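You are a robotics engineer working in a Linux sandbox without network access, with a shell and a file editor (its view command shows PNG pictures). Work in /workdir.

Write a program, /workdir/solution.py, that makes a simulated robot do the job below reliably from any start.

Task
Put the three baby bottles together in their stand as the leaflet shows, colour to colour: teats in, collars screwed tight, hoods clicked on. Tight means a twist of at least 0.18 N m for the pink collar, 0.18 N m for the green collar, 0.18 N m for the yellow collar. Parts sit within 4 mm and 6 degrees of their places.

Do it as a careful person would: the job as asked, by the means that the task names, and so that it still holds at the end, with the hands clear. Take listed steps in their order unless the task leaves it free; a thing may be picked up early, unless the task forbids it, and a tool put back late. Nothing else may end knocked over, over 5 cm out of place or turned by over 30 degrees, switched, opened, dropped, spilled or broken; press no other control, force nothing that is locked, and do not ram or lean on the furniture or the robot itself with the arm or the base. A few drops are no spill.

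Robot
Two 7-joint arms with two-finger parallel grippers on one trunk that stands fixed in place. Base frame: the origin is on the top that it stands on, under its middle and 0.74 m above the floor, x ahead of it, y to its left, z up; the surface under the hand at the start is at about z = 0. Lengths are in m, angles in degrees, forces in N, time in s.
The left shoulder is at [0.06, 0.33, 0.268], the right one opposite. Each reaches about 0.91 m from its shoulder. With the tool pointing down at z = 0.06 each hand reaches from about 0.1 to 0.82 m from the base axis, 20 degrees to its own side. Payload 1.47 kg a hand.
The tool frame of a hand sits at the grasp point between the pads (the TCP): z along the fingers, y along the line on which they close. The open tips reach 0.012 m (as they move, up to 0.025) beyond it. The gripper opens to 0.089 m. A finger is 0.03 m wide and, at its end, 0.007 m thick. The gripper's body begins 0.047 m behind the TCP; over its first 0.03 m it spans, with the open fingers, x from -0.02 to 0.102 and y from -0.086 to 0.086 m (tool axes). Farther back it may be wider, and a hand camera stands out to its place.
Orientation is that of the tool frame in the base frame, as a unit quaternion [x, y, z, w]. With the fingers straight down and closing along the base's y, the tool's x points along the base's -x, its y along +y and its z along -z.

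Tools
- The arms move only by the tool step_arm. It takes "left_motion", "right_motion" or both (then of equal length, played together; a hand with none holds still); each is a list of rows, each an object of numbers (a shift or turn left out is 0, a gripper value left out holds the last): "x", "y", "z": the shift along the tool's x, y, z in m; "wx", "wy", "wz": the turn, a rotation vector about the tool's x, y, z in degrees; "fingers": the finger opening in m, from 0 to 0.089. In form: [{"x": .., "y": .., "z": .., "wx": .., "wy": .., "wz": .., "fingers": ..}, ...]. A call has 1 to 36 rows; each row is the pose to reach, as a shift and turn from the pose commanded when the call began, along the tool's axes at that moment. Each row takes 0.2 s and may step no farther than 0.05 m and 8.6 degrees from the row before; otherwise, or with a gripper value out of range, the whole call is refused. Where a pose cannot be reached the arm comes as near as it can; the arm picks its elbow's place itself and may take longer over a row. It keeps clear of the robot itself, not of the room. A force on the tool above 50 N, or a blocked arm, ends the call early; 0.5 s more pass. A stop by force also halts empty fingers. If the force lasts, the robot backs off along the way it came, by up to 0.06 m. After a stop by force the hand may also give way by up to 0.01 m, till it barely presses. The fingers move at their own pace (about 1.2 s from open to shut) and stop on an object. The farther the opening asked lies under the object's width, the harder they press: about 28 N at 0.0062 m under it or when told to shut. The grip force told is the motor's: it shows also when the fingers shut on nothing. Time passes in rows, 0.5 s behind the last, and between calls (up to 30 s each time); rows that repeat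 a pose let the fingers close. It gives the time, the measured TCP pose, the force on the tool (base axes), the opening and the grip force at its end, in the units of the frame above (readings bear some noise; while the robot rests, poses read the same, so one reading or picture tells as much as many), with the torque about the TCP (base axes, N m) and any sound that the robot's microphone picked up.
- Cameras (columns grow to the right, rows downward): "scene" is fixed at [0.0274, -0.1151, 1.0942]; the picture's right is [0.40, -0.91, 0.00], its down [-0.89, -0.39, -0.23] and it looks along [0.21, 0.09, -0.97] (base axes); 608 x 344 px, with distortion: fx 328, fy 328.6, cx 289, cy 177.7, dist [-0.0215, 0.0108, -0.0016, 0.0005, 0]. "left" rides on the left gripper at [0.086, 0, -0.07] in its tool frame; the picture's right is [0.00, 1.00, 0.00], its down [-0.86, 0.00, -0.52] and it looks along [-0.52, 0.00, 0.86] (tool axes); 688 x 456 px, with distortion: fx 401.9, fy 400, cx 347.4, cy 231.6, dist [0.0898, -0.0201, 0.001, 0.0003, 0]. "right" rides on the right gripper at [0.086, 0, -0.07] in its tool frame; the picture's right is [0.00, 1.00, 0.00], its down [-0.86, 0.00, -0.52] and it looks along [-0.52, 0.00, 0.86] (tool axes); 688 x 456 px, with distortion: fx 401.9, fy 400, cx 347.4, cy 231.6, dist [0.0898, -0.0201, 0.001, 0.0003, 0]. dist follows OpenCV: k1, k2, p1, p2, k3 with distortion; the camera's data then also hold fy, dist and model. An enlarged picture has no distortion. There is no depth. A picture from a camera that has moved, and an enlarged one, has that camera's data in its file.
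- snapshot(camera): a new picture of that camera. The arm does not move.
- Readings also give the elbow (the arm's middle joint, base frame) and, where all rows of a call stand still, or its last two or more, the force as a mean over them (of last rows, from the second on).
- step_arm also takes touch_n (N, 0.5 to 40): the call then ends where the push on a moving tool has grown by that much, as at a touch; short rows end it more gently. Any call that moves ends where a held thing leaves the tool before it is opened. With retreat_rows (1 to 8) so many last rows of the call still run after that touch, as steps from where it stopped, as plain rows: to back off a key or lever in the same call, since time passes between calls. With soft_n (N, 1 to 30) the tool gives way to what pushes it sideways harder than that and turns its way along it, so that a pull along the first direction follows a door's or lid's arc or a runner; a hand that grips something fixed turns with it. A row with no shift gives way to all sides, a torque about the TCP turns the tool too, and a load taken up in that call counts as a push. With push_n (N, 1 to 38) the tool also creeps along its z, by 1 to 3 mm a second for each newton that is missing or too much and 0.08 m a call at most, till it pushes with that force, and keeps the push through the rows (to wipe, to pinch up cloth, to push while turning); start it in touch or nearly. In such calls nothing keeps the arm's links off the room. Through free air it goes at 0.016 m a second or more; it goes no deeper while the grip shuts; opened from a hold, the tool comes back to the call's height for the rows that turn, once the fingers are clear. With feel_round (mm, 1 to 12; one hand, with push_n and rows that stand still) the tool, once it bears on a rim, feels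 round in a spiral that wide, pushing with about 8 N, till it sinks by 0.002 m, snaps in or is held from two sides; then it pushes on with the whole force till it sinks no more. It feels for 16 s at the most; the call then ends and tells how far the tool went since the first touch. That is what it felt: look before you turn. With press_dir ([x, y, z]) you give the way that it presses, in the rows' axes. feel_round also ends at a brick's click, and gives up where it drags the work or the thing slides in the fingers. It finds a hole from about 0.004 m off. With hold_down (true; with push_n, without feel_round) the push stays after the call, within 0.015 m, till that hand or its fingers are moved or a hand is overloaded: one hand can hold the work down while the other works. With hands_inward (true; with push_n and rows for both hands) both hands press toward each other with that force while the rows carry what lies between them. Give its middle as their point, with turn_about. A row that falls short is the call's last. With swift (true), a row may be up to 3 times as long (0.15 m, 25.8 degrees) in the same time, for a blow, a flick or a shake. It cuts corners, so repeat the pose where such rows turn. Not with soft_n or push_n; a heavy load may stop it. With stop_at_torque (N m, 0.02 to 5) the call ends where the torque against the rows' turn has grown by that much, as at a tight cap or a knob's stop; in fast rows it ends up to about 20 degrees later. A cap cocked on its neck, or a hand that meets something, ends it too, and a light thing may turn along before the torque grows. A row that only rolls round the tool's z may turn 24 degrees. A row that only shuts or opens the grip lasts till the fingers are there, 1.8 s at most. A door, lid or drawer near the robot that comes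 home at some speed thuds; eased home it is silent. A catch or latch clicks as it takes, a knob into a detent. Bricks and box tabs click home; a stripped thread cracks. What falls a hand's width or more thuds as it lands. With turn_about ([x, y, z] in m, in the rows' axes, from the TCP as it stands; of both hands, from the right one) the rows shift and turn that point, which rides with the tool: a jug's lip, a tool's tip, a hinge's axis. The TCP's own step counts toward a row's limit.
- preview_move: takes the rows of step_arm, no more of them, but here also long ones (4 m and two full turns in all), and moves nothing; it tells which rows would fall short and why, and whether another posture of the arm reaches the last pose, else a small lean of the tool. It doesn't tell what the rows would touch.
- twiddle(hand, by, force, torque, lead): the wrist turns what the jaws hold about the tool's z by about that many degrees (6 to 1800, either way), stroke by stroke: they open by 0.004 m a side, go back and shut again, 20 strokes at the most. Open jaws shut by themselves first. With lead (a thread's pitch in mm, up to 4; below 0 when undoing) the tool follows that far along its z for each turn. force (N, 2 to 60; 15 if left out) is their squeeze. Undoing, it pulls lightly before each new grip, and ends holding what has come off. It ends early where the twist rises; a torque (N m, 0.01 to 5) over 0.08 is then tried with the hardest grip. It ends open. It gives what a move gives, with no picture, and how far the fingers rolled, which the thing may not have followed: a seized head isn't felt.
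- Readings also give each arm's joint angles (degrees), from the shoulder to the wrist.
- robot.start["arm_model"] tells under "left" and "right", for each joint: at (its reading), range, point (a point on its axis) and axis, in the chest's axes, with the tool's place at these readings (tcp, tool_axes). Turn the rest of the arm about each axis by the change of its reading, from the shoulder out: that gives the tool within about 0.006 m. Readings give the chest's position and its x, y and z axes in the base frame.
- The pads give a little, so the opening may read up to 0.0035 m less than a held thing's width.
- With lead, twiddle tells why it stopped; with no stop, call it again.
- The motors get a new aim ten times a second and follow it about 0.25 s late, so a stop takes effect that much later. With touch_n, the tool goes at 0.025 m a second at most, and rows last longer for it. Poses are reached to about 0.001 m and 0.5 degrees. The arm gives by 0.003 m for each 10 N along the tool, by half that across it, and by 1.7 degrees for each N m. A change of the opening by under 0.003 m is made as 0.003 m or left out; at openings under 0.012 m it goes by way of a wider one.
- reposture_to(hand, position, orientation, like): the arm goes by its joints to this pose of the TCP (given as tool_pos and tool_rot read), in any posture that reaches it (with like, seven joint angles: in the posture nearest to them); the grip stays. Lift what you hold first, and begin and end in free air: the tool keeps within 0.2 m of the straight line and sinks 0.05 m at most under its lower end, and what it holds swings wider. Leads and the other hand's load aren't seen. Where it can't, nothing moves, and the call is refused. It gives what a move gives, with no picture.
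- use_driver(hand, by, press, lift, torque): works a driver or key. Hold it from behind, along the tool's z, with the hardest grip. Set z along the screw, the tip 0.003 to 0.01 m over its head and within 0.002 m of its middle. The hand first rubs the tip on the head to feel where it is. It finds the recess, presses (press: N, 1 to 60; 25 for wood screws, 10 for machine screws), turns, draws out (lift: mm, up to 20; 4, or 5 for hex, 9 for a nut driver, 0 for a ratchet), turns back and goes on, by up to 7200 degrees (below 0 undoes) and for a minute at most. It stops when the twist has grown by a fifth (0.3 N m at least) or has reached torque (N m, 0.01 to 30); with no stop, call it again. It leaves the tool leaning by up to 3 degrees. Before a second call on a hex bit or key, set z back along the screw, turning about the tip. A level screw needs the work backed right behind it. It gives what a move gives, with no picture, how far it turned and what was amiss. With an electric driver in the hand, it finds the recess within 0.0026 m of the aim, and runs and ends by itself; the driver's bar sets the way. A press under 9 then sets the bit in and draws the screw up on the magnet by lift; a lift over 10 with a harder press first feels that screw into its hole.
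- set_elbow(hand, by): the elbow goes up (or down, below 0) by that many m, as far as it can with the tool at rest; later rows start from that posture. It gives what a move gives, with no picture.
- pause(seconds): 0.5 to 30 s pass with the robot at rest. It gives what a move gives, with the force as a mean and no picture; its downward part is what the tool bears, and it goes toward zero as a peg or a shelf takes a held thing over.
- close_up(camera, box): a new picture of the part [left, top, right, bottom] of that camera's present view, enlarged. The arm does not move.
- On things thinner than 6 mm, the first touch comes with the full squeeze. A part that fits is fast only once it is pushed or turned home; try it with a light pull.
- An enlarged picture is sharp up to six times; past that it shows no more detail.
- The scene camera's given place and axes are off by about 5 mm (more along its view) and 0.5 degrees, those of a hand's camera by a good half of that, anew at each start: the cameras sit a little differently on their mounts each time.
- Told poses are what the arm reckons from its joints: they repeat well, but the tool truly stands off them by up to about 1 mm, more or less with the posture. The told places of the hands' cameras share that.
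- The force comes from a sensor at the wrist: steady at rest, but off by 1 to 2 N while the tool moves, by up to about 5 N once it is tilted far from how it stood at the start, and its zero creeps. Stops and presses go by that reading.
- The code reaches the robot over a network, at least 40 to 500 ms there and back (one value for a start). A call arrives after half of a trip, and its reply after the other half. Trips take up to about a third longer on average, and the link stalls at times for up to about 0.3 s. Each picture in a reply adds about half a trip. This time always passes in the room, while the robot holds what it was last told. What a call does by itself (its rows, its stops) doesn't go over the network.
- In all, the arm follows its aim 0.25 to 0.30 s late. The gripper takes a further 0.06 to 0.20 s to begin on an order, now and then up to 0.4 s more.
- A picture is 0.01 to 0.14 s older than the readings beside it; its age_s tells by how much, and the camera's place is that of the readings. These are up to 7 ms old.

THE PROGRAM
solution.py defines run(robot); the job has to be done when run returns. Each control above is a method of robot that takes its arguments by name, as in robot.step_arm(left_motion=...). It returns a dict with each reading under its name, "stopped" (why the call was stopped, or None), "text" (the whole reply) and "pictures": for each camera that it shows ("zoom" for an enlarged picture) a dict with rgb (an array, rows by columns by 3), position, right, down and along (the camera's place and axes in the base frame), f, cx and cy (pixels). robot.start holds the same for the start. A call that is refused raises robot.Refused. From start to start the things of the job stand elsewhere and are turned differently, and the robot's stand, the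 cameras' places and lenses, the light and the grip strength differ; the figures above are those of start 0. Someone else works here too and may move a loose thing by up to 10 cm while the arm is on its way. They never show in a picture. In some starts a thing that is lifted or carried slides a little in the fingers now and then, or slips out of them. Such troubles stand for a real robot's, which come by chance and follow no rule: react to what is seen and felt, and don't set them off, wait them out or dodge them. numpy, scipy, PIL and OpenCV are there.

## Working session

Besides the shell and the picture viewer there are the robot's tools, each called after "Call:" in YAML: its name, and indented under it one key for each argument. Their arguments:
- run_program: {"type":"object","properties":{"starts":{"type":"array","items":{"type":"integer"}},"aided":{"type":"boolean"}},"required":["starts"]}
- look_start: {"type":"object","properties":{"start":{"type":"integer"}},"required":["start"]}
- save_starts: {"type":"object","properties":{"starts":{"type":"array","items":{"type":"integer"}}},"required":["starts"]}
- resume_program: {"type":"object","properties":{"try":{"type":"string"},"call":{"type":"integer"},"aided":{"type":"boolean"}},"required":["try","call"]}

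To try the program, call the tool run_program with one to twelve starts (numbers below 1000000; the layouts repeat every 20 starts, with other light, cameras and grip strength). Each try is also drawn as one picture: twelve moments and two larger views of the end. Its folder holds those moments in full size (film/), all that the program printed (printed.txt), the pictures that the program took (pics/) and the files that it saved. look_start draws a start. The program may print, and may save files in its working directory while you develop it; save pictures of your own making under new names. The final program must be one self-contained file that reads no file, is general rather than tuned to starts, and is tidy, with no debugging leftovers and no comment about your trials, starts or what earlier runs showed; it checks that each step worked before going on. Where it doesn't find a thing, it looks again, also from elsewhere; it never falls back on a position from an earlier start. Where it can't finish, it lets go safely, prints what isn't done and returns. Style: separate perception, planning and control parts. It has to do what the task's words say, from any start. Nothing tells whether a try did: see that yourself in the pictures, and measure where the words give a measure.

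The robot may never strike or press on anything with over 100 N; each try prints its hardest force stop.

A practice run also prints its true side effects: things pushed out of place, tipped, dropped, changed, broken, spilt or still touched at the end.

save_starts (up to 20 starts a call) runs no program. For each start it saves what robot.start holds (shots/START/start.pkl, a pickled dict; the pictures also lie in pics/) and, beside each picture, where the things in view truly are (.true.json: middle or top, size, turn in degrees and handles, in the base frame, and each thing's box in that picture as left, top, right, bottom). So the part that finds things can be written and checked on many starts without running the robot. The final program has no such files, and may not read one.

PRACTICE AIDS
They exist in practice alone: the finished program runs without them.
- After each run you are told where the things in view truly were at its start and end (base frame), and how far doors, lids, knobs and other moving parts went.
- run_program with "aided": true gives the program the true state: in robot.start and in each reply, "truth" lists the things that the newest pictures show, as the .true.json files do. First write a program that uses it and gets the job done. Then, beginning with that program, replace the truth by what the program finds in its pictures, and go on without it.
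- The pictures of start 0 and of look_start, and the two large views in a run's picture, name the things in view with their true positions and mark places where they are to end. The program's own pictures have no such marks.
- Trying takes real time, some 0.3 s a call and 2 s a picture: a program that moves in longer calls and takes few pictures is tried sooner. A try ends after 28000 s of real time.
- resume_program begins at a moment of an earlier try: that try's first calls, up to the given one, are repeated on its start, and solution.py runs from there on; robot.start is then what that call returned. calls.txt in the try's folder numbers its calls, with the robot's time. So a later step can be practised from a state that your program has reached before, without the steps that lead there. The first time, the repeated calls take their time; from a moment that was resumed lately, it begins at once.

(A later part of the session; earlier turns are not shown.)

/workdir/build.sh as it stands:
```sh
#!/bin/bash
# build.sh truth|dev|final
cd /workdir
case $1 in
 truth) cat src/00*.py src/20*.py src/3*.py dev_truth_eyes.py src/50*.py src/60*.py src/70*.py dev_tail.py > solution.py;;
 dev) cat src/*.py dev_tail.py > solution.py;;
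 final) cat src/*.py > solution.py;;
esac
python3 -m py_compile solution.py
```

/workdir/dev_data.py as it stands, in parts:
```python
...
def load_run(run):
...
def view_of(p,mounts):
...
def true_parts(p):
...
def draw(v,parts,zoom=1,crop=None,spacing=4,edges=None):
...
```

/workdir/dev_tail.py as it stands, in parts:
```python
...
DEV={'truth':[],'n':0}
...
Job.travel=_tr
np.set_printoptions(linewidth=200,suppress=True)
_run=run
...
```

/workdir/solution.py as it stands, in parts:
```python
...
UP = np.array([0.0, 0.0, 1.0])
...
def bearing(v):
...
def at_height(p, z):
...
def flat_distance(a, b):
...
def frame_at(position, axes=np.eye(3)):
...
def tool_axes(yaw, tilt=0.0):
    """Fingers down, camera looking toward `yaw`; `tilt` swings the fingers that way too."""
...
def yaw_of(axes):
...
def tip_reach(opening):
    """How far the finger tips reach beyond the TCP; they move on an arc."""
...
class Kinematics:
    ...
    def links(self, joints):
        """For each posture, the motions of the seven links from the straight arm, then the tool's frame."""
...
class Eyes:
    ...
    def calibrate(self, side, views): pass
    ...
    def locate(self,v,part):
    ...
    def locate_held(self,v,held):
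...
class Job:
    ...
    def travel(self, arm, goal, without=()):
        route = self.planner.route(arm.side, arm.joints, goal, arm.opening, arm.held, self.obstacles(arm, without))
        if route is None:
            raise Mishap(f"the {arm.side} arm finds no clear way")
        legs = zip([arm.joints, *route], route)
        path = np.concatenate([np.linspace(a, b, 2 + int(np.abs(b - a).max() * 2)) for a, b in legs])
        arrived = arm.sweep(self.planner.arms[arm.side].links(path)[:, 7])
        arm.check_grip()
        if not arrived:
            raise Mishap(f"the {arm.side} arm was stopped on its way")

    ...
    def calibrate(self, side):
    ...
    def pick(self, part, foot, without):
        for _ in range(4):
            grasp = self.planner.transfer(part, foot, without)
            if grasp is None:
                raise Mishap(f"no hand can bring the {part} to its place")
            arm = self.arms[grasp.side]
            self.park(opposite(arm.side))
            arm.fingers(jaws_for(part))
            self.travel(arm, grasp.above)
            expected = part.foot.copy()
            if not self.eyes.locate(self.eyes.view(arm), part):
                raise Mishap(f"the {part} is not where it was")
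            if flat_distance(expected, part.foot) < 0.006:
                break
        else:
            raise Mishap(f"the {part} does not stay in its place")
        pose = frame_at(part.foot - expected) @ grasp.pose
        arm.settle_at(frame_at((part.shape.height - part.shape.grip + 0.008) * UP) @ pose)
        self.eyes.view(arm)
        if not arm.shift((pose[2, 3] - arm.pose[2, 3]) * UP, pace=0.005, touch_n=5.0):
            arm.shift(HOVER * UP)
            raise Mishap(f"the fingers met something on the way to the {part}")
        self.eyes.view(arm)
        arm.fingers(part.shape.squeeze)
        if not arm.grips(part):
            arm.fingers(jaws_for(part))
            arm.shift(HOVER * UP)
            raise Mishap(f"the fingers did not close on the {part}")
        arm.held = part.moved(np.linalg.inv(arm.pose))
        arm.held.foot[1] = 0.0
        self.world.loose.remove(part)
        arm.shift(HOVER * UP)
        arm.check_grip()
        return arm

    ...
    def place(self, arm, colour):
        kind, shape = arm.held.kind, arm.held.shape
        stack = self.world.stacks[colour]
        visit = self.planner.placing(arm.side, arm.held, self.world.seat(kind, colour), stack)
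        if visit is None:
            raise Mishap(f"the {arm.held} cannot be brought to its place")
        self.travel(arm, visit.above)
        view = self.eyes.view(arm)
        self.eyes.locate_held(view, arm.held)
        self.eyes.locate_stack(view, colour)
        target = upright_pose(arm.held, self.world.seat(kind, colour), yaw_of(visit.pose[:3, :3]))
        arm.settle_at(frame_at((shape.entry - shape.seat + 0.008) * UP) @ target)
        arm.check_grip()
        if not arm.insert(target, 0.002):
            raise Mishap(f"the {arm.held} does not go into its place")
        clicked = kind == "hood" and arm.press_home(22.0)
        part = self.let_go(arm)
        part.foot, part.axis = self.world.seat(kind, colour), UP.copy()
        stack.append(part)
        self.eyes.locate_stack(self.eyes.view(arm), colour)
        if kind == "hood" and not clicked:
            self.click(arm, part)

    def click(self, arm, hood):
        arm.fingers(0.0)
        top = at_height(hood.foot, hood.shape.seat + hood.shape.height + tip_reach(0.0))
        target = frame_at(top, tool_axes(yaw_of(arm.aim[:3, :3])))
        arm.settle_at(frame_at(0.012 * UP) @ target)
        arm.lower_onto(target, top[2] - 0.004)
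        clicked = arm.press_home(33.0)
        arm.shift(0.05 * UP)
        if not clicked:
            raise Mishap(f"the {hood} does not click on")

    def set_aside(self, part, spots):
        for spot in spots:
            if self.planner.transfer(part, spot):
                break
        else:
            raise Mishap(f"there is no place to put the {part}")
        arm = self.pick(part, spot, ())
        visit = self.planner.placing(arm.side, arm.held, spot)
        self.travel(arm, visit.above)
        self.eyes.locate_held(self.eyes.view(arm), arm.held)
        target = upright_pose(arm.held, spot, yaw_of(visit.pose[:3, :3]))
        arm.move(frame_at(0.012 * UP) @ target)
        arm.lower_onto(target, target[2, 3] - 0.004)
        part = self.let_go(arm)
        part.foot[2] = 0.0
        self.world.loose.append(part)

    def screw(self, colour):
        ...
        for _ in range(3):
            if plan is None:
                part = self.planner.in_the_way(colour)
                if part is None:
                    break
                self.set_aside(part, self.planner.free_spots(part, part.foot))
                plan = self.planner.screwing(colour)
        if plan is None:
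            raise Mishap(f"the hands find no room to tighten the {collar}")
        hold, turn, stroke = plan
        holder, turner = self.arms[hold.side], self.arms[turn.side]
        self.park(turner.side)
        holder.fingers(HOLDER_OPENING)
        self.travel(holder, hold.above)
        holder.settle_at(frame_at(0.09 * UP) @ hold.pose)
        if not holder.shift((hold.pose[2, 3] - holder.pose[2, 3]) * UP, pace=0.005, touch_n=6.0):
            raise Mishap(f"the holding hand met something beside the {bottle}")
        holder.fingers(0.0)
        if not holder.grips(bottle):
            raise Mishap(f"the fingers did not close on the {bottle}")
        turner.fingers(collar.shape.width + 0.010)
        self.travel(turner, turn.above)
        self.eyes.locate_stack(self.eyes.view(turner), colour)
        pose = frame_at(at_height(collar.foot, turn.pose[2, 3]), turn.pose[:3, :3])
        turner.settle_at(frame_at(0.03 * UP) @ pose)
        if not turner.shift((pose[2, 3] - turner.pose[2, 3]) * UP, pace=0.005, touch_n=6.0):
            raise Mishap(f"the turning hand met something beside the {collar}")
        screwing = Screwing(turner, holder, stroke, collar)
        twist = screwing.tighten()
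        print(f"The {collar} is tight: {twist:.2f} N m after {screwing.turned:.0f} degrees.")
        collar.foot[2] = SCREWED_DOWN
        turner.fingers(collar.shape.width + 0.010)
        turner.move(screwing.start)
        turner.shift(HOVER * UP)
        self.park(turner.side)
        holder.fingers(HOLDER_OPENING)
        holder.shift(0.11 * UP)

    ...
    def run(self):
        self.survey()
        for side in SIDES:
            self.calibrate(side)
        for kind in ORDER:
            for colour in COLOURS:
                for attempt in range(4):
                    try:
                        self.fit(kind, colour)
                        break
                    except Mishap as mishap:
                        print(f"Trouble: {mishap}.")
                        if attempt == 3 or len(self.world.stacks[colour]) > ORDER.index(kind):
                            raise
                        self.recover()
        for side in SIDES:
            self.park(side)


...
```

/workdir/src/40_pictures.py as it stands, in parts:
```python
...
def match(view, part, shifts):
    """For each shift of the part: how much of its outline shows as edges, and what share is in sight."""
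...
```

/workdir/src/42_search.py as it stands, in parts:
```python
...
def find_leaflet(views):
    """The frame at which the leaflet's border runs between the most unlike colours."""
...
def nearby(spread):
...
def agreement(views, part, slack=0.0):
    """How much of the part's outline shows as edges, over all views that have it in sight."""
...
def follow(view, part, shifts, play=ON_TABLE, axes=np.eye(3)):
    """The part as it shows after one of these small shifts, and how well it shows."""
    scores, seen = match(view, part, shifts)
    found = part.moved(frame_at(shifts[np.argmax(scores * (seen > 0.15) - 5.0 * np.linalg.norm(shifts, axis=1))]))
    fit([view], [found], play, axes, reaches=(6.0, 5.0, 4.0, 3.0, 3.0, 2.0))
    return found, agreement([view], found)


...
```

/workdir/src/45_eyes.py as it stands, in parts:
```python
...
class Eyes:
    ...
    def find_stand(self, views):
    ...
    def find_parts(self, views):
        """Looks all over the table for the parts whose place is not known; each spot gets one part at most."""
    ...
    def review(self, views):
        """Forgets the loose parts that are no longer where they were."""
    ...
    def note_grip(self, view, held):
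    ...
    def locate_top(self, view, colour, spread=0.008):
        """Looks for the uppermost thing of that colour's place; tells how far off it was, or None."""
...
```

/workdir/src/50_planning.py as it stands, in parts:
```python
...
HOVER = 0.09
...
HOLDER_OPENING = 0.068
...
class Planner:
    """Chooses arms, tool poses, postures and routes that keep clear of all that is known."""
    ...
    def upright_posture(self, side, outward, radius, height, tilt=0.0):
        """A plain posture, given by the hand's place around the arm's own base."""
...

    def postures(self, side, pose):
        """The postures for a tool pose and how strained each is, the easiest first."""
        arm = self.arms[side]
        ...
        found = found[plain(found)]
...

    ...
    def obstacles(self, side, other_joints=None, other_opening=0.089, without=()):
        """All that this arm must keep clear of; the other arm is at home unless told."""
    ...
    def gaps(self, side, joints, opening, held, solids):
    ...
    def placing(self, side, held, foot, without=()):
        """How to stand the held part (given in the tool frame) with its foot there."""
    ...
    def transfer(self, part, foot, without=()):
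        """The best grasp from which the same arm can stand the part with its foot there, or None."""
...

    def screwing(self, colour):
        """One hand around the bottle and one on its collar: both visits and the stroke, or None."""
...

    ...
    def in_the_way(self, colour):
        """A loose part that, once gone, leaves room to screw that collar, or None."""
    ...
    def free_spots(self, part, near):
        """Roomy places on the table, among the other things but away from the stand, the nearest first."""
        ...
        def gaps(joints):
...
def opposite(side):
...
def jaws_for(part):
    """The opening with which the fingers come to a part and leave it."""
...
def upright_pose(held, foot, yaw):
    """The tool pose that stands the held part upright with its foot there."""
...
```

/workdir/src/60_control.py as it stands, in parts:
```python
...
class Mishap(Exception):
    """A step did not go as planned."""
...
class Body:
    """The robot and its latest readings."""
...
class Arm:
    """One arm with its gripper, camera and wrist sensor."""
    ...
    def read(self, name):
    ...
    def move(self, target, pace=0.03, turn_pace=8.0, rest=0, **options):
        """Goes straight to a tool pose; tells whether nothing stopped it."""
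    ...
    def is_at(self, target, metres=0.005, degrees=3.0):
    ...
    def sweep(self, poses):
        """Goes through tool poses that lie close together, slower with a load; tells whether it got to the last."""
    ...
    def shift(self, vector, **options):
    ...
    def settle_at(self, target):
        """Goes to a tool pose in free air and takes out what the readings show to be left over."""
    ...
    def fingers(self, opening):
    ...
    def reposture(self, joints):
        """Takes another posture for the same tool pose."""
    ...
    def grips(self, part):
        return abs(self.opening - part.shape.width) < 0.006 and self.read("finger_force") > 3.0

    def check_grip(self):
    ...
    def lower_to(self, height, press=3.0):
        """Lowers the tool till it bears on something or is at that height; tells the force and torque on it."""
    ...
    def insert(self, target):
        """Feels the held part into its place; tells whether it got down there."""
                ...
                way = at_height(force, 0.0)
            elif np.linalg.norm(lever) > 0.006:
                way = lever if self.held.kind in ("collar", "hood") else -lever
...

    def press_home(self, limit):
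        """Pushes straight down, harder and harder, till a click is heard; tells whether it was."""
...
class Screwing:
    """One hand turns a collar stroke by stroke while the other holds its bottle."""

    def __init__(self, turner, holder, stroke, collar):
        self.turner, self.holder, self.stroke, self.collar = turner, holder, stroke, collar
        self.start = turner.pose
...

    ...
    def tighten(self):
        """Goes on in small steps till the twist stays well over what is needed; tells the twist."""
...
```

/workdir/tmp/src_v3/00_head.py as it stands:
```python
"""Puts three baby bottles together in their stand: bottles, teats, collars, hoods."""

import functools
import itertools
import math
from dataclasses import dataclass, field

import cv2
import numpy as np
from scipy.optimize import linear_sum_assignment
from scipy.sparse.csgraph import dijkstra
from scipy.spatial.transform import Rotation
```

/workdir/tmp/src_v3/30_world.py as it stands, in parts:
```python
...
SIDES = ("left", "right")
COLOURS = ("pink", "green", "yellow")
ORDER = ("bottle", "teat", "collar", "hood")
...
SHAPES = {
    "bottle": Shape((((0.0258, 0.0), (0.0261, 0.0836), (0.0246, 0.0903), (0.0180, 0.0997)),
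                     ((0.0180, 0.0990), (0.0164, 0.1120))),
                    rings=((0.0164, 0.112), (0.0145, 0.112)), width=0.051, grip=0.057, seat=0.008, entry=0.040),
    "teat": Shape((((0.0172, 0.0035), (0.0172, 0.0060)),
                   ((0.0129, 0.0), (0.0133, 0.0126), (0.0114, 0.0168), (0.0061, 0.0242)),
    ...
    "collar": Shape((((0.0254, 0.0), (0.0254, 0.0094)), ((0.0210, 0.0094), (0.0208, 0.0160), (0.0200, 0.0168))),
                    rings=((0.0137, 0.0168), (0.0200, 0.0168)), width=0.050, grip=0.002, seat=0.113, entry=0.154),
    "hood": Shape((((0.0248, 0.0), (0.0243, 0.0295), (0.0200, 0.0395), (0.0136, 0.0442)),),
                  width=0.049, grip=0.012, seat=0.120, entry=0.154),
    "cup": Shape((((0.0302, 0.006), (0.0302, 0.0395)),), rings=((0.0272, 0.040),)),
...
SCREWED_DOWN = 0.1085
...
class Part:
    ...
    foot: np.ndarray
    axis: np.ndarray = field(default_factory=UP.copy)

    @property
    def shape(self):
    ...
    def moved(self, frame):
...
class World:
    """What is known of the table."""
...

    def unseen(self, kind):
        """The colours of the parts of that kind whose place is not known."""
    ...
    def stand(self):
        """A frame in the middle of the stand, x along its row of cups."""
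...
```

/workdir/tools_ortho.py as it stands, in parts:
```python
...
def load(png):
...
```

```bash
cd /workdir; sed -i 's/np.linalg.norm(lever) > 0.006/np.linalg.norm(lever) > 0.009/' src/60_control.py
sed -i 's/seat=0.113, entry=0.154/seat=0.113, entry=0.124/; s/seat=0.120, entry=0.154/seat=0.120, entry=0.126/' src/30_world.py
python3 - <<'EOF'
s=open('src/30_world.py').read()
s=s.replace("    axis: np.ndarray = field(default_factory=UP.copy)\n","    axis: np.ndarray = field(default_factory=UP.copy)\n    fast: bool = False    # screwed tight or clicked on\n")
s=s.replace('''    def unseen(self, kind):''','''    def steps_left(self):
        """What is still to do, in the leaflet's order, as (verb, kind, colour)."""
        steps = []
        for (level, kind), colour in itertools.product(enumerate(ORDER), COLOURS):
            stack = self.stacks[colour]
            if len(stack) <= level:
                steps.append(("fit", kind, colour))
            if kind in ("collar", "hood") and not (len(stack) > level and stack[level].fast):
                steps.append(("fasten", kind, colour))
        return steps

    def unseen(self, kind):''')
open('src/30_world.py','w').write(s)
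EOF
cat > src/70_task.py <<'EOF'

# ----------------------------------------------------------------------------
# The job
# ----------------------------------------------------------------------------

# Where the hands look from: degrees outward, distance from the arm's base, height, tilt.
LOOKOUTS = (((-50, 0.30, 0.38, 0), (-42, 0.47, 0.40, -25), (0, 0.40, 0.40, -25), (35, 0.28, 0.38, 0)),
            ((-65, 0.36, 0.42, -10), (-25, 0.30, 0.42, -15), (-20, 0.52, 0.40, -25), (20, 0.46, 0.40, -20)))
OPEN = 0.089
TRIES = 5


class Job:
    def __init__(self, robot):
        self.body = Body(robot)
        self.world = World()
        self.planner = Planner(robot.start, self.world)
        self.arms = {side: Arm(self.body, side) for side in SIDES}
        self.eyes = Eyes(self.world, [np.zeros(3)] + [arm.shoulder for arm in self.planner.arms.values()])
        self.visit = None

    # Getting about

    def travel(self, arm, goal):
        other = self.arms[opposite(arm.side)]
        solids = self.planner.obstacles(arm.side, other.joints, other.opening)
        for _ in range(3):
            route = self.planner.route(arm.side, arm.joints, goal, arm.opening, arm.held, solids)
            if route is None:
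                raise Mishap(f"the {arm.side} arm finds no clear way")
            legs = zip([arm.joints, *route], route)
            path = np.concatenate([np.linspace(a, b, 2 + int(np.abs(b - a).max() * 4)) for a, b in legs])
            arrived = arm.sweep(self.planner.arms[arm.side].links(path)[:, 7])
            arm.check_grip()
            if arrived:
                return
            self.swivel(arm, path[np.abs(path - arm.joints).max(1).argmin()])
        raise Mishap(f"the {arm.side} arm does not get through")

    def swivel(self, arm, goal):
        """Brings the elbow to where the plan has it."""
        with contextlib.suppress(Refusal):
            for joints in self.planner.swivel(arm.side, arm.joints, goal):
                arm.reposture(joints)
        arm.check_grip()

    def go_above(self, visit):
        arm, self.visit = self.arms[visit.side], visit
        self.travel(arm, visit.above)
        if np.abs(arm.joints - visit.above).max() > 25.0:
            self.swivel(arm, visit.above)

    def park(self, side):
        arm, home = self.arms[side], self.planner.homes[side]
        if not arm.is_at(self.planner.arms[side].links(home)[0, 7], 0.02, 10.0):
            self.travel(arm, home)

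    # Looking around

    def look_from(self, side, postures):
        views = []
        self.park(opposite(side))
        for joints in postures:
            self.travel(self.arms[side], joints)
            views.append(self.eyes.view(self.arms[side]))
        self.park(side)
        return views

    def survey(self):
        """Looks over the table, and from further places if something is missing; tells what it saw."""
        world, views = self.world, []
        for lookouts in LOOKOUTS:
            for side in SIDES:
                views += self.look_from(side, [self.planner.upright_posture(side, *place) for place in lookouts])
            if world.leaflet is None:
                world.leaflet = find_leaflet(views)
            if not world.cups:
                self.eyes.find_stand(views)
            self.eyes.review(views)
            self.eyes.find_parts(views)
            if world.cups and not any(world.unseen(kind) for kind in ORDER):
                break
        if not world.cups:
            raise Mishap("the stand is not to be seen")
        return views

    def explore(self):
        for side in sorted(SIDES, key=lambda side: -abs(self.arms[side].pose[1, 3])):
            self.arms[side].shift(max(0.0, 0.38 - self.arms[side].pose[2, 3]) * UP)
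            self.park(side)
        views = self.survey()
        for side in SIDES:
            views += self.look_from(side, self.planner.turns_over_stand(side))
        self.eyes.calibrate(views)

    # Taking and setting down

    def come_down_to(self, arm, part, grasp):
        """Brings the open fingers around the part, looking on the way; tells whether it stayed where it was."""
        planned = part.foot.copy()
        for height in (part.shape.height - part.shape.grip + 0.008, 0.0, None):
            if not self.eyes.locate(self.eyes.view(arm), part):
                raise Mishap(f"the {part} is not where it was")
            pose = frame_at(part.foot - planned) @ grasp.pose
            if flat_distance(part.foot, planned) > 0.008:
                arm.shift((pose[2, 3] + HOVER - arm.pose[2, 3]) * UP)
                return False
            if height:
                arm.settle_at(frame_at(height * UP) @ pose)
            elif height is not None and not arm.move(pose, pace=0.005, touch_n=5.0):
                arm.shift(HOVER * UP)
                return False
        return True

    def pick(self, part, foot, without=()):
        """Takes the part so that the same hand can stand it with its foot there; tells which arm has it."""
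        for _ in range(TRIES):
            grasp = self.planner.transfer(part, foot, without)
            if grasp is None:
                raise Mishap(f"no hand can bring the {part} to its place")
            arm = self.arms[grasp.side]
            self.park(opposite(arm.side))
            arm.fingers(jaws_for(part))
            self.go_above(grasp)
            if self.come_down_to(arm, part, grasp):
                break
        else:
            raise Mishap(f"the fingers do not get around the {part}")
        arm.fingers(part.shape.squeeze)
        if not arm.grips(part):
            raise Mishap(f"the fingers did not close on the {part}")
        arm.held = part.moved(np.linalg.inv(arm.pose))
        arm.held.foot[1] = 0.0
        self.world.loose.remove(part)
        self.eyes.note_grip(self.eyes.view(arm), arm.held)
        arm.shift(HOVER * UP, pace=0.02)
        arm.check_grip()
        return arm

    def let_go(self, arm):
        part, arm.held = arm.held.moved(arm.pose), None
        arm.fingers(jaws_for(part))
        arm.shift(HOVER * UP)
        return part

    def put_down(self, arm, spots):
        """Stands the held part on the table, at the first of these spots that the arm reaches."""
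        for spot in spots:
            visit = self.planner.placing(arm.side, arm.held, spot)
            if visit:
                break
        else:
            raise Mishap(f"there is no place to put the {arm.held}")
        self.go_above(visit)
        self.eyes.locate_held(self.eyes.view(arm), arm.held)
        target = upright_pose(arm.held, spot, yaw_of(visit.pose[:3, :3]))
        arm.settle_at(frame_at(0.012 * UP) @ target)
        arm.lower_to(target[2, 3] - 0.004)
        part = self.let_go(arm)
        part.foot[2], part.axis = 0.0, UP.copy()
        self.world.loose.append(part)

    def set_aside(self, part):
        spots = [spot for spot in self.planner.free_spots(part, part.foot) if self.planner.transfer(part, spot)]
        if not spots:
            raise Mishap(f"there is no place to put the {part}")
        self.put_down(self.pick(part, spots[0]), spots)

    # The steps of the leaflet

    def look_at_stack(self, view, colour):
        if self.eyes.locate_top(view, colour) is None:
            raise Mishap(f"the {colour} place does not look as it should")

    def fit(self, kind, colour):
        world, stack, shape = self.world, self.world.stacks[colour], SHAPES[kind]
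        parts = [part for part in world.loose if part.kind == kind and part.colour in (colour, "beige")]
        if not parts:
            raise Mishap(f"no {kind} for the {colour} place is to be seen")
        seat = world.seat(kind, colour)
        arm = self.pick(min(parts, key=lambda part: flat_distance(part.foot, seat)), seat, stack)
        visit = self.planner.placing(arm.side, arm.held, seat, stack)
        if visit is None:
            raise Mishap(f"the {arm.held} cannot be brought to its place")
        self.go_above(visit)
        for _ in range(3):
            view = self.eyes.view(arm)
            self.eyes.locate_held(view, arm.held)
            self.look_at_stack(view, colour)
            target = upright_pose(arm.held, world.seat(kind, colour), yaw_of(visit.pose[:3, :3]))
            arm.settle_at(frame_at((shape.entry - shape.seat + 0.006) * UP) @ target)
            if arm.insert(target):
                break
            arm.shift((target[2, 3] + HOVER - arm.pose[2, 3]) * UP)
            arm.check_grip()
        else:
            raise Mishap(f"the {arm.held} does not go into its place")
        clicked = kind == "hood" and arm.press_home(22.0)
        part = self.let_go(arm)
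        part.foot, part.axis, part.fast = world.seat(kind, colour), UP.copy(), clicked
        stack.append(part)
        off = self.eyes.locate_top(self.eyes.view(arm), colour)
        if off is None or off > 0.003:
            stack.pop()
            raise Mishap(f"the {part} does not sit in its place")

    def fasten(self, kind, colour):
        if kind == "collar":
            self.screw(colour)
        else:
            self.click(colour)
        self.world.stacks[colour][-1].fast = True

    def click(self, colour):
        """Presses the hood on with the tips of the shut fingers."""
        hood = self.world.stacks[colour][-1]
        visit = self.planner.pressing(colour)
        if visit is None:
            raise Mishap(f"no hand gets onto the {hood}")
        arm = self.arms[visit.side]
        self.park(opposite(arm.side))
        self.go_above(visit)
        self.look_at_stack(self.eyes.view(arm), colour)
        arm.fingers(0.0)
        target = frame_at(at_height(hood.foot, visit.pose[2, 3]), visit.pose[:3, :3])
        arm.settle_at(frame_at(0.012 * UP) @ target)
        arm.lower_to(target[2, 3] - 0.004)
        clicked = arm.press_home(33.0)
        arm.shift(HOVER * UP)
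        if not clicked:
            raise Mishap(f"the {hood} does not click on")

    def screw(self, colour):
        stack = self.world.stacks[colour]
        bottle, collar = stack[0], stack[-1]
        plan = self.planner.screwing(colour)
        if plan is None:
            part = self.planner.in_the_way(colour)
            if part is None:
                raise Mishap(f"the hands find no room to tighten the {collar}")
            self.set_aside(part)
            return self.screw(colour)
        hold, turn, stroke = plan
        holder, turner = self.arms[hold.side], self.arms[turn.side]
        self.park(turner.side)
        holder.fingers(HOLDER_OPENING)
        self.go_above(hold)
        holder.settle_at(frame_at(0.09 * UP) @ hold.pose)
        if not holder.move(hold.pose, pace=0.005, touch_n=6.0):
            raise Mishap(f"the holding hand met something beside the {bottle}")
        holder.settle_at(hold.pose)
        holder.fingers(0.0)
        if not holder.grips(bottle):
            raise Mishap(f"the fingers did not close on the {bottle}")
        turner.fingers(collar.shape.width + 0.010)
        self.go_above(turn)
        self.look_at_stack(self.eyes.view(turner), colour)
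        pose = frame_at(at_height(collar.foot, turn.pose[2, 3]), turn.pose[:3, :3])
        turner.settle_at(frame_at(0.03 * UP) @ pose)
        if not turner.move(pose, pace=0.005, touch_n=6.0):
            raise Mishap(f"the turning hand met something beside the {collar}")
        turner.settle_at(pose)
        screwing = Screwing(turner, stroke, collar)
        twist = screwing.tighten()
        print(f"The {collar} is tight: {twist:.2f} N m after {screwing.turned:.0f} degrees.")
        collar.foot[2], collar.fast = SCREWED_DOWN, True
        turner.fingers(collar.shape.width + 0.010)
        turner.move(screwing.start)
        turner.shift(HOVER * UP)
        self.park(turner.side)
        holder.fingers(HOLDER_OPENING)
        holder.shift(0.11 * UP)

    # Going through the job

    def clear_hands(self):
        """Frees the hands, the higher one first, and parks them; a held part is stood on the table."""
        for arm in sorted(self.arms.values(), key=lambda arm: -arm.pose[2, 3]):
            if not arm.held and arm.read("finger_force") > 3.0:
                arm.fingers(min(arm.opening + 0.015, OPEN))
            arm.shift(np.clip(0.26 - arm.pose[2, 3], 0.0, 0.13) * UP)
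            with contextlib.suppress(Mishap):
                arm.check_grip()
            if arm.held:
                part = arm.held.moved(arm.pose)
                self.put_down(arm, self.planner.free_spots(part, part.foot))
            arm.fingers(OPEN)
            self.park(arm.side)

    def run(self):
        self.explore()
        failures, disturbed = collections.Counter(), False
        while self.world.steps_left():
            step = verb, kind, colour = self.world.steps_left()[0]
            try:
                if disturbed:
                    self.clear_hands()
                    self.survey()
                    disturbed = False
                else:
                    self.visit = None
                    getattr(self, verb)(kind, colour)
            except Mishap as mishap:
                print(f"Trouble with the {colour} {kind}: {mishap}.")
                failures[step] += 1
                disturbed = True
                if self.visit:
                    self.planner.shunned.append(self.visit)
                if failures[step] == TRIES:
                    return


def run(robot):
    job = Job(robot)
    try:
        job.run()
    except Mishap as mishap:
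        print(f"Trouble: {mishap}.")
    finally:
        with contextlib.suppress(Mishap):
            job.clear_hands()
    left = [f"{verb} the {colour} {kind}" for verb, kind, colour in job.world.steps_left()]
    print(f"Not done: {', '.join(left)}." if left else "All three bottles are put together.")
EOF
sed -i 's/^import functools/import collections\nimport contextlib\nimport functools/' src/00_head.py
python3 - <<'EOF'
s=open('src/60_control.py').read()
s=s.replace("def __init__(self, turner, holder, stroke, collar):\n        self.turner, self.holder, self.stroke, self.collar = turner, holder, stroke, collar","def __init__(self, turner, stroke, collar):\n        self.turner, self.stroke, self.collar = turner, stroke, collar")
open('src/60_control.py','w').write(s)
s=open('src/50_planning.py').read()
s=s.replace('''    def postures(self, side, pose):''','''    def turns_over_stand(self, side):
        """Three postures that look at the stand from close by, the hand turned differently in each."""
        way = self.world.stand()[:3, 3] - at_height(self.arms[side].shoulder, 0.0)
        outward = bearing(way) * (1 if side == "left" else -1)
        joints = self.upright_posture(side, outward, float(np.clip(np.linalg.norm(way), 0.27, 0.55)), 0.21)
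        return [np.r_[joints[:6], roll] for roll in (-115.0, 0.0, 115.0)]

    def postures(self, side, pose):''')
s=s.replace('''    def screwing(self, colour):''','''    def pressing(self, colour):
        """How to bring the tips of the shut fingers onto the top of that stack, or None."""
        stack = self.world.stacks[colour]
        top = stack[-1].foot + (stack[-1].shape.height + tip_reach(0.0)) * UP
        poses = [frame_at(top, tool_axes(yaw)) for yaw in range(0, 360, 10)]
        visits = [self.visit(side, poses, np.zeros(len(poses)), HOLDER_OPENING, self.obstacles(side, without=stack))
                  for side in SIDES]
        return min(filter(None, visits), key=lambda visit: visit.cost, default=None)

    def screwing(self, colour):''')
open('src/50_planning.py','w').write(s)
s=open('dev_tail.py').read()
s=s.replace('''np.set_printoptions(''','''def _spy_eyes():
    def tr(kind,colour,foot):
        c=[t for t in DEV['truth'] if t['name'].split()[-1]==kind and (kind=='teat' or t['name'].split()[0]==colour)]
        if not c: return ''
        t=min(c,key=lambda t:flat_distance(t['centre'],foot)); return ' err %s z %.4f/%.3f tilt %s'%((1000*(foot[:2]-t['centre'][:2])).round(1),foot[2],t['foot_top_z'][0],t['tilt'])
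    def wrap_(name):
        f=getattr(Eyes,name)
        def g(self,view,x,*a):
            old=x.foot.copy() if hasattr(x,'foot') else None
            r=f(self,view,x,*a)
            if name=='locate_top':
                p=(self.world.stacks[x] or [self.world.cups[x]])[-1]; m=''
            elif name=='locate': p=x; m='moved %.1f'%(1000*flat_distance(old,x.foot))
            else: p=x.moved(view.tool); m='slid %s ax %s'%((1000*(x.foot-old)).round(1),x.axis.round(3))
            print('   EYE',name,p,r,m,'score %.2f'%DEV['score'],tr(p.kind,p.colour,p.foot),file=DEV['spy'].log)
            return r
        setattr(Eyes,name,g)
    for n in('locate','locate_held','locate_top'): wrap_(n)
    global follow
    f0=follow
    def follow(*a,**k):
        r=f0(*a,**k); DEV['score']=r[1]; return r
    fp=Eyes.find_parts
    def g(self,views):
        n=len(self.world.loose); fp(self,views)
        print('   FOUND',[(str(p),p.foot.round(3).tolist(),p.axis.round(2).tolist()) for p in self.world.loose[n:]],'unseen',[(k,self.world.unseen(k)) for k in ORDER if self.world.unseen(k)],file=DEV['spy'].log)
    Eyes.find_parts=g
_spy_eyes()
_mi=Mishap.__init__
def _m(self,*a): _mi(self,*a); print('   MISHAP',a,file=DEV['spy'].log,flush=True)
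Mishap.__init__=_m
np.set_printoptions(''')
open('dev_tail.py','w').write(s)
EOF
sed -i "s/^ truth).*//" build.sh; ./build.sh dev; cat > t_look.py <<'EOF'
import pickle
exec(open('solution.py').read())
st=pickle.load(open('shots/0/start.pkl','rb')); W=World(); P=Planner(st,W)
for L in LOOKOUTS:
  for s in SIDES:
    for pl in L:
        q=P.upright_posture(s,*pl); print(s,pl,q.round(),P.arms[s].pose(q)[0].round(2),P.gaps(s,q,.089,None,P.obstacles(s)).round(3))
EOF
python3 t_look.py
```

```text
left (-50, 0.3, 0.38, 0) [ 50. -33.  -0. 122.  -0.  91.   0.] [0.25 0.1  0.38] [0.06]
left (-42, 0.47, 0.4, -25) [ 42. -20.  -0. 118.  -0.  57.   0.] [0.41 0.02 0.4 ] [0.06]
left (0, 0.4, 0.4, -25) [  0. -34.  -0. 128.  -0.  61.   0.] [0.46 0.33 0.4 ] [0.06]
left (35, 0.28, 0.38, 0) [-35. -37.  -0. 124.  -0.  93.   0.] [0.29 0.49 0.38] [0.06]
right (-50, 0.3, 0.38, 0) [ 50. -33.   0. 122.   0.  91.   0.] [ 0.25 -0.1   0.38] [0.06]
right (-42, 0.47, 0.4, -25) [ 42. -20.   0. 118.   0.  57.   0.] [ 0.41 -0.02  0.4 ] [0.06]
right (0, 0.4, 0.4, -25) [ -0. -34.   0. 128.   0.  61.   0.] [ 0.46 -0.33  0.4 ] [0.06]
right (35, 0.28, 0.38, 0) [-35. -37.   0. 124.   0.  93.   0.] [ 0.29 -0.49  0.38] [0.06]
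left (-65, 0.36, 0.42, -10) [ 65. -29.  -0. 115.  -0.  84.   0.] [0.21 0.   0.42] [0.06]
left (-25, 0.3, 0.42, -15) [ 25. -44.  -0. 126.  -0.  83.   0.] [0.33 0.2  0.42] [0.06]
left (-20, 0.52, 0.4, -25) [ 20. -11.  -0. 109.  -0.  56.   0.] [0.55 0.15 0.4 ] [0.06]
left (20, 0.46, 0.4, -20) [-20. -19.  -0. 114.  -0.  64.   0.] [0.49 0.49 0.4 ] [0.06]
right (-65, 0.36, 0.42, -10) [ 65. -29.   0. 115.   0.  84.   0.] [ 0.21 -0.    0.42] [0.06]
right (-25, 0.3, 0.42, -15) [ 25. -44.   0. 126.   0.  83.   0.] [ 0.33 -0.2   0.42] [0.06]
right (-20, 0.52, 0.4, -25) [ 20. -11.   0. 109.   0.  56.   0.] [ 0.55 -0.15  0.4 ] [0.06]
right (20, 0.46, 0.4, -20) [-20. -19.   0. 114.   0.  64.   0.] [ 0.49 -0.49  0.4 ] [0.06]
```

Call:
run_program:
  starts: [12,13]
  aided: true

```text
start 12: the program crashed; ended at 139 s after 75 calls; force stops 0; side effects: none; picture: runs/031_start12/film.png
truly, at the start (base frame, m): bottle stand middle [0.409, 0.18, 0.02], turned 8.0 degrees; pink baby bottle middle [0.565, 0.296, 0.056], turned 100.0 degrees; teat middle [0.335, 0.307, 0.019], turned 100.0 degrees; green baby bottle middle [0.221, 0.404, 0.056], turned -41.0 degrees; teat middle [0.418, 0.297, 0.019], turned -42.0 degrees; yellow baby bottle middle [0.322, 0.555, 0.056], turned 173.0 degrees; teat middle [0.336, 0.384, 0.019], turned 100.0 degrees; pink collar middle [0.138, 0.159, 0.009], turned -33.0 degrees; pink hood middle [0.296, 0.035, 0.023], turned 109.0 degrees; green collar middle [0.16, -0.032, 0.009], turned 63.0 degrees; green hood middle [0.495, -0.159, 0.023], turned -143.0 degrees; yellow collar middle [0.273, -0.163, 0.009], turned -109.0 degrees; yellow hood middle [0.424, 0.039, 0.023], turned 151.0 degrees; leaflet middle [0.67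, -0.017, 0.133], turned -92.0 degrees; bud vase middle [0.76, 0.64, 0.075], turned -90.0 degrees
truly, at the end (base frame, m): bottle stand middle [0.409, 0.18, 0.02], turned 8.0 degrees; pink baby bottle middle [0.565, 0.296, 0.056], turned 100.0 degrees; teat middle [0.335, 0.307, 0.019], turned 100.0 degrees; green baby bottle middle [0.221, 0.404, 0.056], turned -41.0 degrees; teat middle [0.418, 0.297, 0.019], turned -42.0 degrees; yellow baby bottle middle [0.322, 0.555, 0.056], turned 173.0 degrees; teat middle [0.336, 0.384, 0.019], turned 100.0 degrees; pink collar middle [0.138, 0.159, 0.009], turned -33.0 degrees; pink hood middle [0.296, 0.035, 0.023], turned 109.0 degrees; green collar middle [0.16, -0.032, 0.009], turned 63.0 degrees; green hood middle [0.495, -0.159, 0.023], turned -143.0 degrees; yellow collar middle [0.273, -0.163, 0.009], turned -109.0 degrees; yellow hood middle [0.424, 0.039, 0.023], turned 151.0 degrees
Trouble with the pink bottle: the pink bottle is not where it was.
Traceback (most recent call last):
  File "solution.py", line 1835, in run
    _run(spy)
    ~~~~^^^^^
  File "solution.py", line 1745, in run
    job.run()
    ~~~~~~~^^
  File "solution.py", line 1727, in run
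    self.survey()
    ~~~~~~~~~~~^^
  File "solution.py", line 1509, in survey
    self.eyes.find_parts(views)
    ~~~~~~~~~~~~~~~~~~~~^^^^^^^
  File "solution.py", line 1823, in g
    n=len(self.world.loose); fp(self,views)
                             ~~^^^^^^^^^^^^
  File "solution.py", line 777, in find_parts
    scores = np.array([[spot.get(kind, (0.0,))[0] for spot in spots] for kind in wanted]).reshape(len(wanted), -1)
ValueError: cannot reshape array of size 0 into shape (0,newaxis)

start 13: the program crashed; ended at 155 s after 76 calls; force stops 0; side effects: none; picture: runs/031_start13/film.png
truly, at the start (base frame, m): bottle stand middle [0.474, -0.312, 0.02], turned 85.0 degrees; pink baby bottle middle [0.329, 0.044, 0.056], turned -107.0 degrees; teat middle [0.297, 0.514, 0.019], turned 159.0 degrees; green baby bottle middle [0.358, 0.239, 0.056], turned -113.0 degrees; teat middle [0.454, -0.085, 0.019], turned 123.0 degrees; yellow baby bottle middle [0.22, 0.123, 0.056], turned -142.0 degrees; teat middle [0.43, 0.041, 0.019], turned 35.0 degrees; pink collar middle [0.258, -0.048, 0.009], turned -80.0 degrees; pink hood middle [0.386, -0.033, 0.023], turned -178.0 degrees; green hood middle [0.51, 0.037, 0.023], turned -68.0 degrees; yellow collar middle [0.179, -0.032, 0.009], turned 63.0 degrees; yellow hood middle [0.206, -0.282, 0.023], turned -49.0 degrees; leaflet middle [0.692, 0.007, 0.133], turned -87.0 degrees
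truly, at the end (base frame, m): bottle stand middle [0.474, -0.312, 0.02], turned 85.0 degrees; pink baby bottle middle [0.329, 0.044, 0.056], turned -107.0 degrees; teat middle [0.297, 0.514, 0.019], turned 159.0 degrees; green baby bottle middle [0.358, 0.239, 0.056], turned -113.0 degrees; teat middle [0.454, -0.085, 0.019], turned 123.0 degrees; yellow baby bottle middle [0.22, 0.123, 0.056], turned -142.0 degrees; teat middle [0.43, 0.041, 0.019], turned 35.0 degrees; pink collar middle [0.258, -0.048, 0.009], turned -80.0 degrees; pink hood middle [0.386, -0.033, 0.023], turned -178.0 degrees; green collar middle [0.18, -0.5, 0.009], turned -130.0 degrees; green hood middle [0.51, 0.037, 0.023], turned -68.0 degrees; yellow collar middle [0.179, -0.032, 0.009], turned 63.0 degrees; yellow hood middle [0.206, -0.282, 0.023], turned -49.0 degrees
Trouble with the pink bottle: the pink bottle is not where it was.
Traceback (most recent call last):
  File "solution.py", line 1835, in run
    _run(spy)
    ~~~~^^^^^
  File "solution.py", line 1745, in run
    job.run()
    ~~~~~~~^^
  File "solution.py", line 1727, in run
    self.survey()
    ~~~~~~~~~~~^^
  File "solution.py", line 1509, in survey
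    self.eyes.find_parts(views)
    ~~~~~~~~~~~~~~~~~~~~^^^^^^^
  File "solution.py", line 1823, in g
    n=len(self.world.loose); fp(self,views)
                             ~~^^^^^^^^^^^^
  File "solution.py", line 777, in find_parts
    scores = np.array([[spot.get(kind, (0.0,))[0] for spot in spots] for kind in wanted]).reshape(len(wanted), -1)
ValueError: cannot reshape array of size 0 into shape (0,newaxis)
```

```bash
cd /workdir; for s in 12 13; do grep -n "EYE\|MISHAP\|FOUND\|MOVED\|come_down" runs/031_start$s/trace.txt | cut -c1-200; done; wc -l src/*
```

```text
36:   FOUND [('yellow bottle', [0.324, 0.558, -0.0], [-0.0, -0.0, 1.0]), ('green bottle', [0.219, 0.407, 0.0], [-0.0, -0.0, 1.0]), ('pink bottle', [0.568, 0.297, -0.0], [-0.0, -0.0, 1.0]), ('teat', [0
64:42 fit/pick/come_down_to/view/picture snapshot
65:   EYE locate pink bottle True moved 0.6 score 0.88  err [ 0.5 -0.9] z 0.0000/0.000 tilt 0
66:43 pick/come_down_to/settle_at/move l [0.5646, 0.2952, 0.1423] y180 F [-0.7, -0.1, 0.3] T 0.01 o 0.066 0.0    
67:44 pick/come_down_to/settle_at/move l [0.5661, 0.2953, 0.1427] y-180 F [-0.9, -0.1, 0.0] T 0.01 o 0.066 0.1    
68:45 pick/come_down_to/settle_at/move l [0.566, 0.2953, 0.1427] y-180 F [-1.0, 0.1, 0.0] T 0.0 o 0.066 0.0    
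69:46 fit/pick/come_down_to/view/picture snapshot
70:   EYE locate pink bottle True moved 0.4 score 0.87  err [ 0.8 -0.9] z 0.0000/0.000 tilt 0
71:47 fit/pick/come_down_to/move l [0.5659, 0.2948, 0.0791] y180 F [-0.6, -0.2, 0.2] T 0.01 o 0.066 0.0    
72:48 fit/pick/come_down_to/view/picture snapshot
73:   EYE locate pink bottle False moved 0.0 score 0.47  err [ 0.8 -0.9] z 0.0000/0.000 tilt 0
74:   MISHAP ('the pink bottle is not where it was',)
36:   FOUND [('yellow bottle', [0.219, 0.124, 0.0], [0.0, 0.0, 1.0]), ('pink bottle', [0.329, 0.045, 0.0], [0.0, 0.0, 1.0]), ('green bottle', [0.357, 0.239, 0.0], [0.0, 0.0, 1.0]), ('teat', [0.296, 0.
65:43 fit/pick/come_down_to/view/picture snapshot
66:   EYE locate pink bottle True moved 0.9 score 0.89  err [1.7 0.7] z 0.0000/0.000 tilt 0
67:44 pick/come_down_to/settle_at/move r [0.3308, 0.0443, 0.1424] y-130 F [0.0, 0.2, 0.0] T 0.0 o 0.0659 0.0    
68:45 pick/come_down_to/settle_at/move r [0.3306, 0.0444, 0.1428] y-130 F [-0.1, -0.1, 0.0] T 0.0 o 0.0659 0.1    
69:46 pick/come_down_to/settle_at/move r [0.3308, 0.0445, 0.1428] y-130 F [-0.3, 0.2, -0.1] T 0.0 o 0.0659 0.0    
70:47 fit/pick/come_down_to/view/picture snapshot
71:   EYE locate pink bottle True moved 0.2 score 0.86  err [1.9 0.7] z 0.0000/0.000 tilt 0
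72:48 fit/pick/come_down_to/move r [0.3309, 0.0447, 0.079] y-130 F [0.2, 0.3, 0.2] T 0.0 o 0.0659 0.0    
73:49 fit/pick/come_down_to/view/picture snapshot
74:   EYE locate pink bottle False moved 0.0 score 0.30  err [1.9 0.7] z 0.0000/0.000 tilt 0
75:   MISHAP ('the pink bottle is not where it was',)
   15 src/00_head.py
  165 src/20_kinematics.py
  126 src/30_world.py
   90 src/35_solids.py
  190 src/40_pictures.py
  118 src/42_search.py
  124 src/45_eyes.py
  355 src/50_planning.py
  246 src/60_control.py
  323 src/70_task.py
 1752 total
```

```bash
cd /workdir; cat > t_c.py <<'EOF'
from dev_data import *
ims=[]
for r,i in(('031_start12',16),('031_start13',16),('029_start2',17),('029_start5',17)):
    P=load_run(r); W,M=pickle.load(open(f'tmp/world_{r}.pkl','rb')) if r<'03' else (0,{s:np.zeros(6) for s in SIDES})
    v=view_of(P[i],M); q=min([q for q in true_parts(P[i]) if q.kind=='bottle'],key=lambda q:flat_distance(q.foot,v.tool[:3,3]))
    f,sc=follow(v,q,nearby(.005)); print(match(v,f,np.zeros((1,3))),sc,f.foot-q.foot)
    ims.append(draw(v,[f],spacing=8))
cv2.imwrite('tmp/a.png',np.vstack([np.hstack(ims[:2]),np.hstack(ims[2:])]))
EOF
python3 t_c.py
```

```text
(array([0.9228]), array([0.3019])) 0.31920551239363665 [-0.0001  0.0029  0.    ]
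(array([0.6284]), array([0.2936])) 0.1825718054806021 [0.0036 0.0041 0.    ]
(array([0.7501]), array([0.2039])) 0.0 [-0.002   0.0002 -0.    ]
(array([0.7809]), array([0.1897])) 0.0 [-0.0011 -0.0004 -0.    ]
```

View /workdir/tmp/a.png

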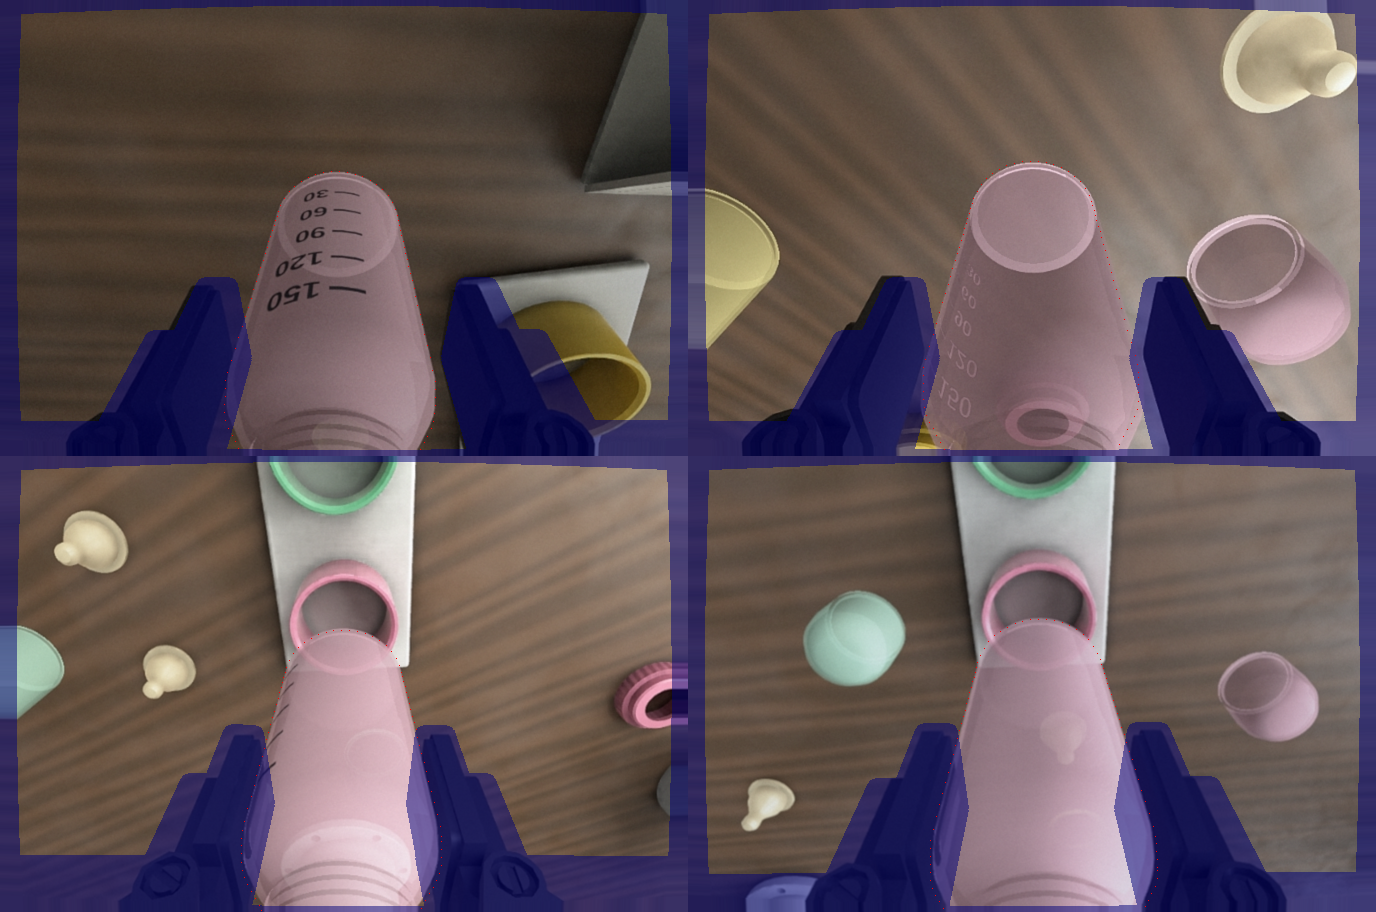

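```bash
cd /workdir; python3 - <<'EOF'
s=open('src/42_search.py').read()
s=s.replace("scores * (seen > 0.15)","scores * (seen > 0.1)").replace("    return found, agreement([view], found)\n","    scores, seen = match(view, found, np.zeros((1, 3)))\n    return found, scores[0] * (seen[0] > 0.1)\n")
open('src/42_search.py','w').write(s)
s=open('src/45_eyes.py').read()
s=s.replace("for kind in wanted]).reshape(len(wanted), -1)","for kind in wanted], ndmin=2)")
open('src/45_eyes.py','w').write(s)
EOF
./build.sh dev
```

```text
(no output)
```

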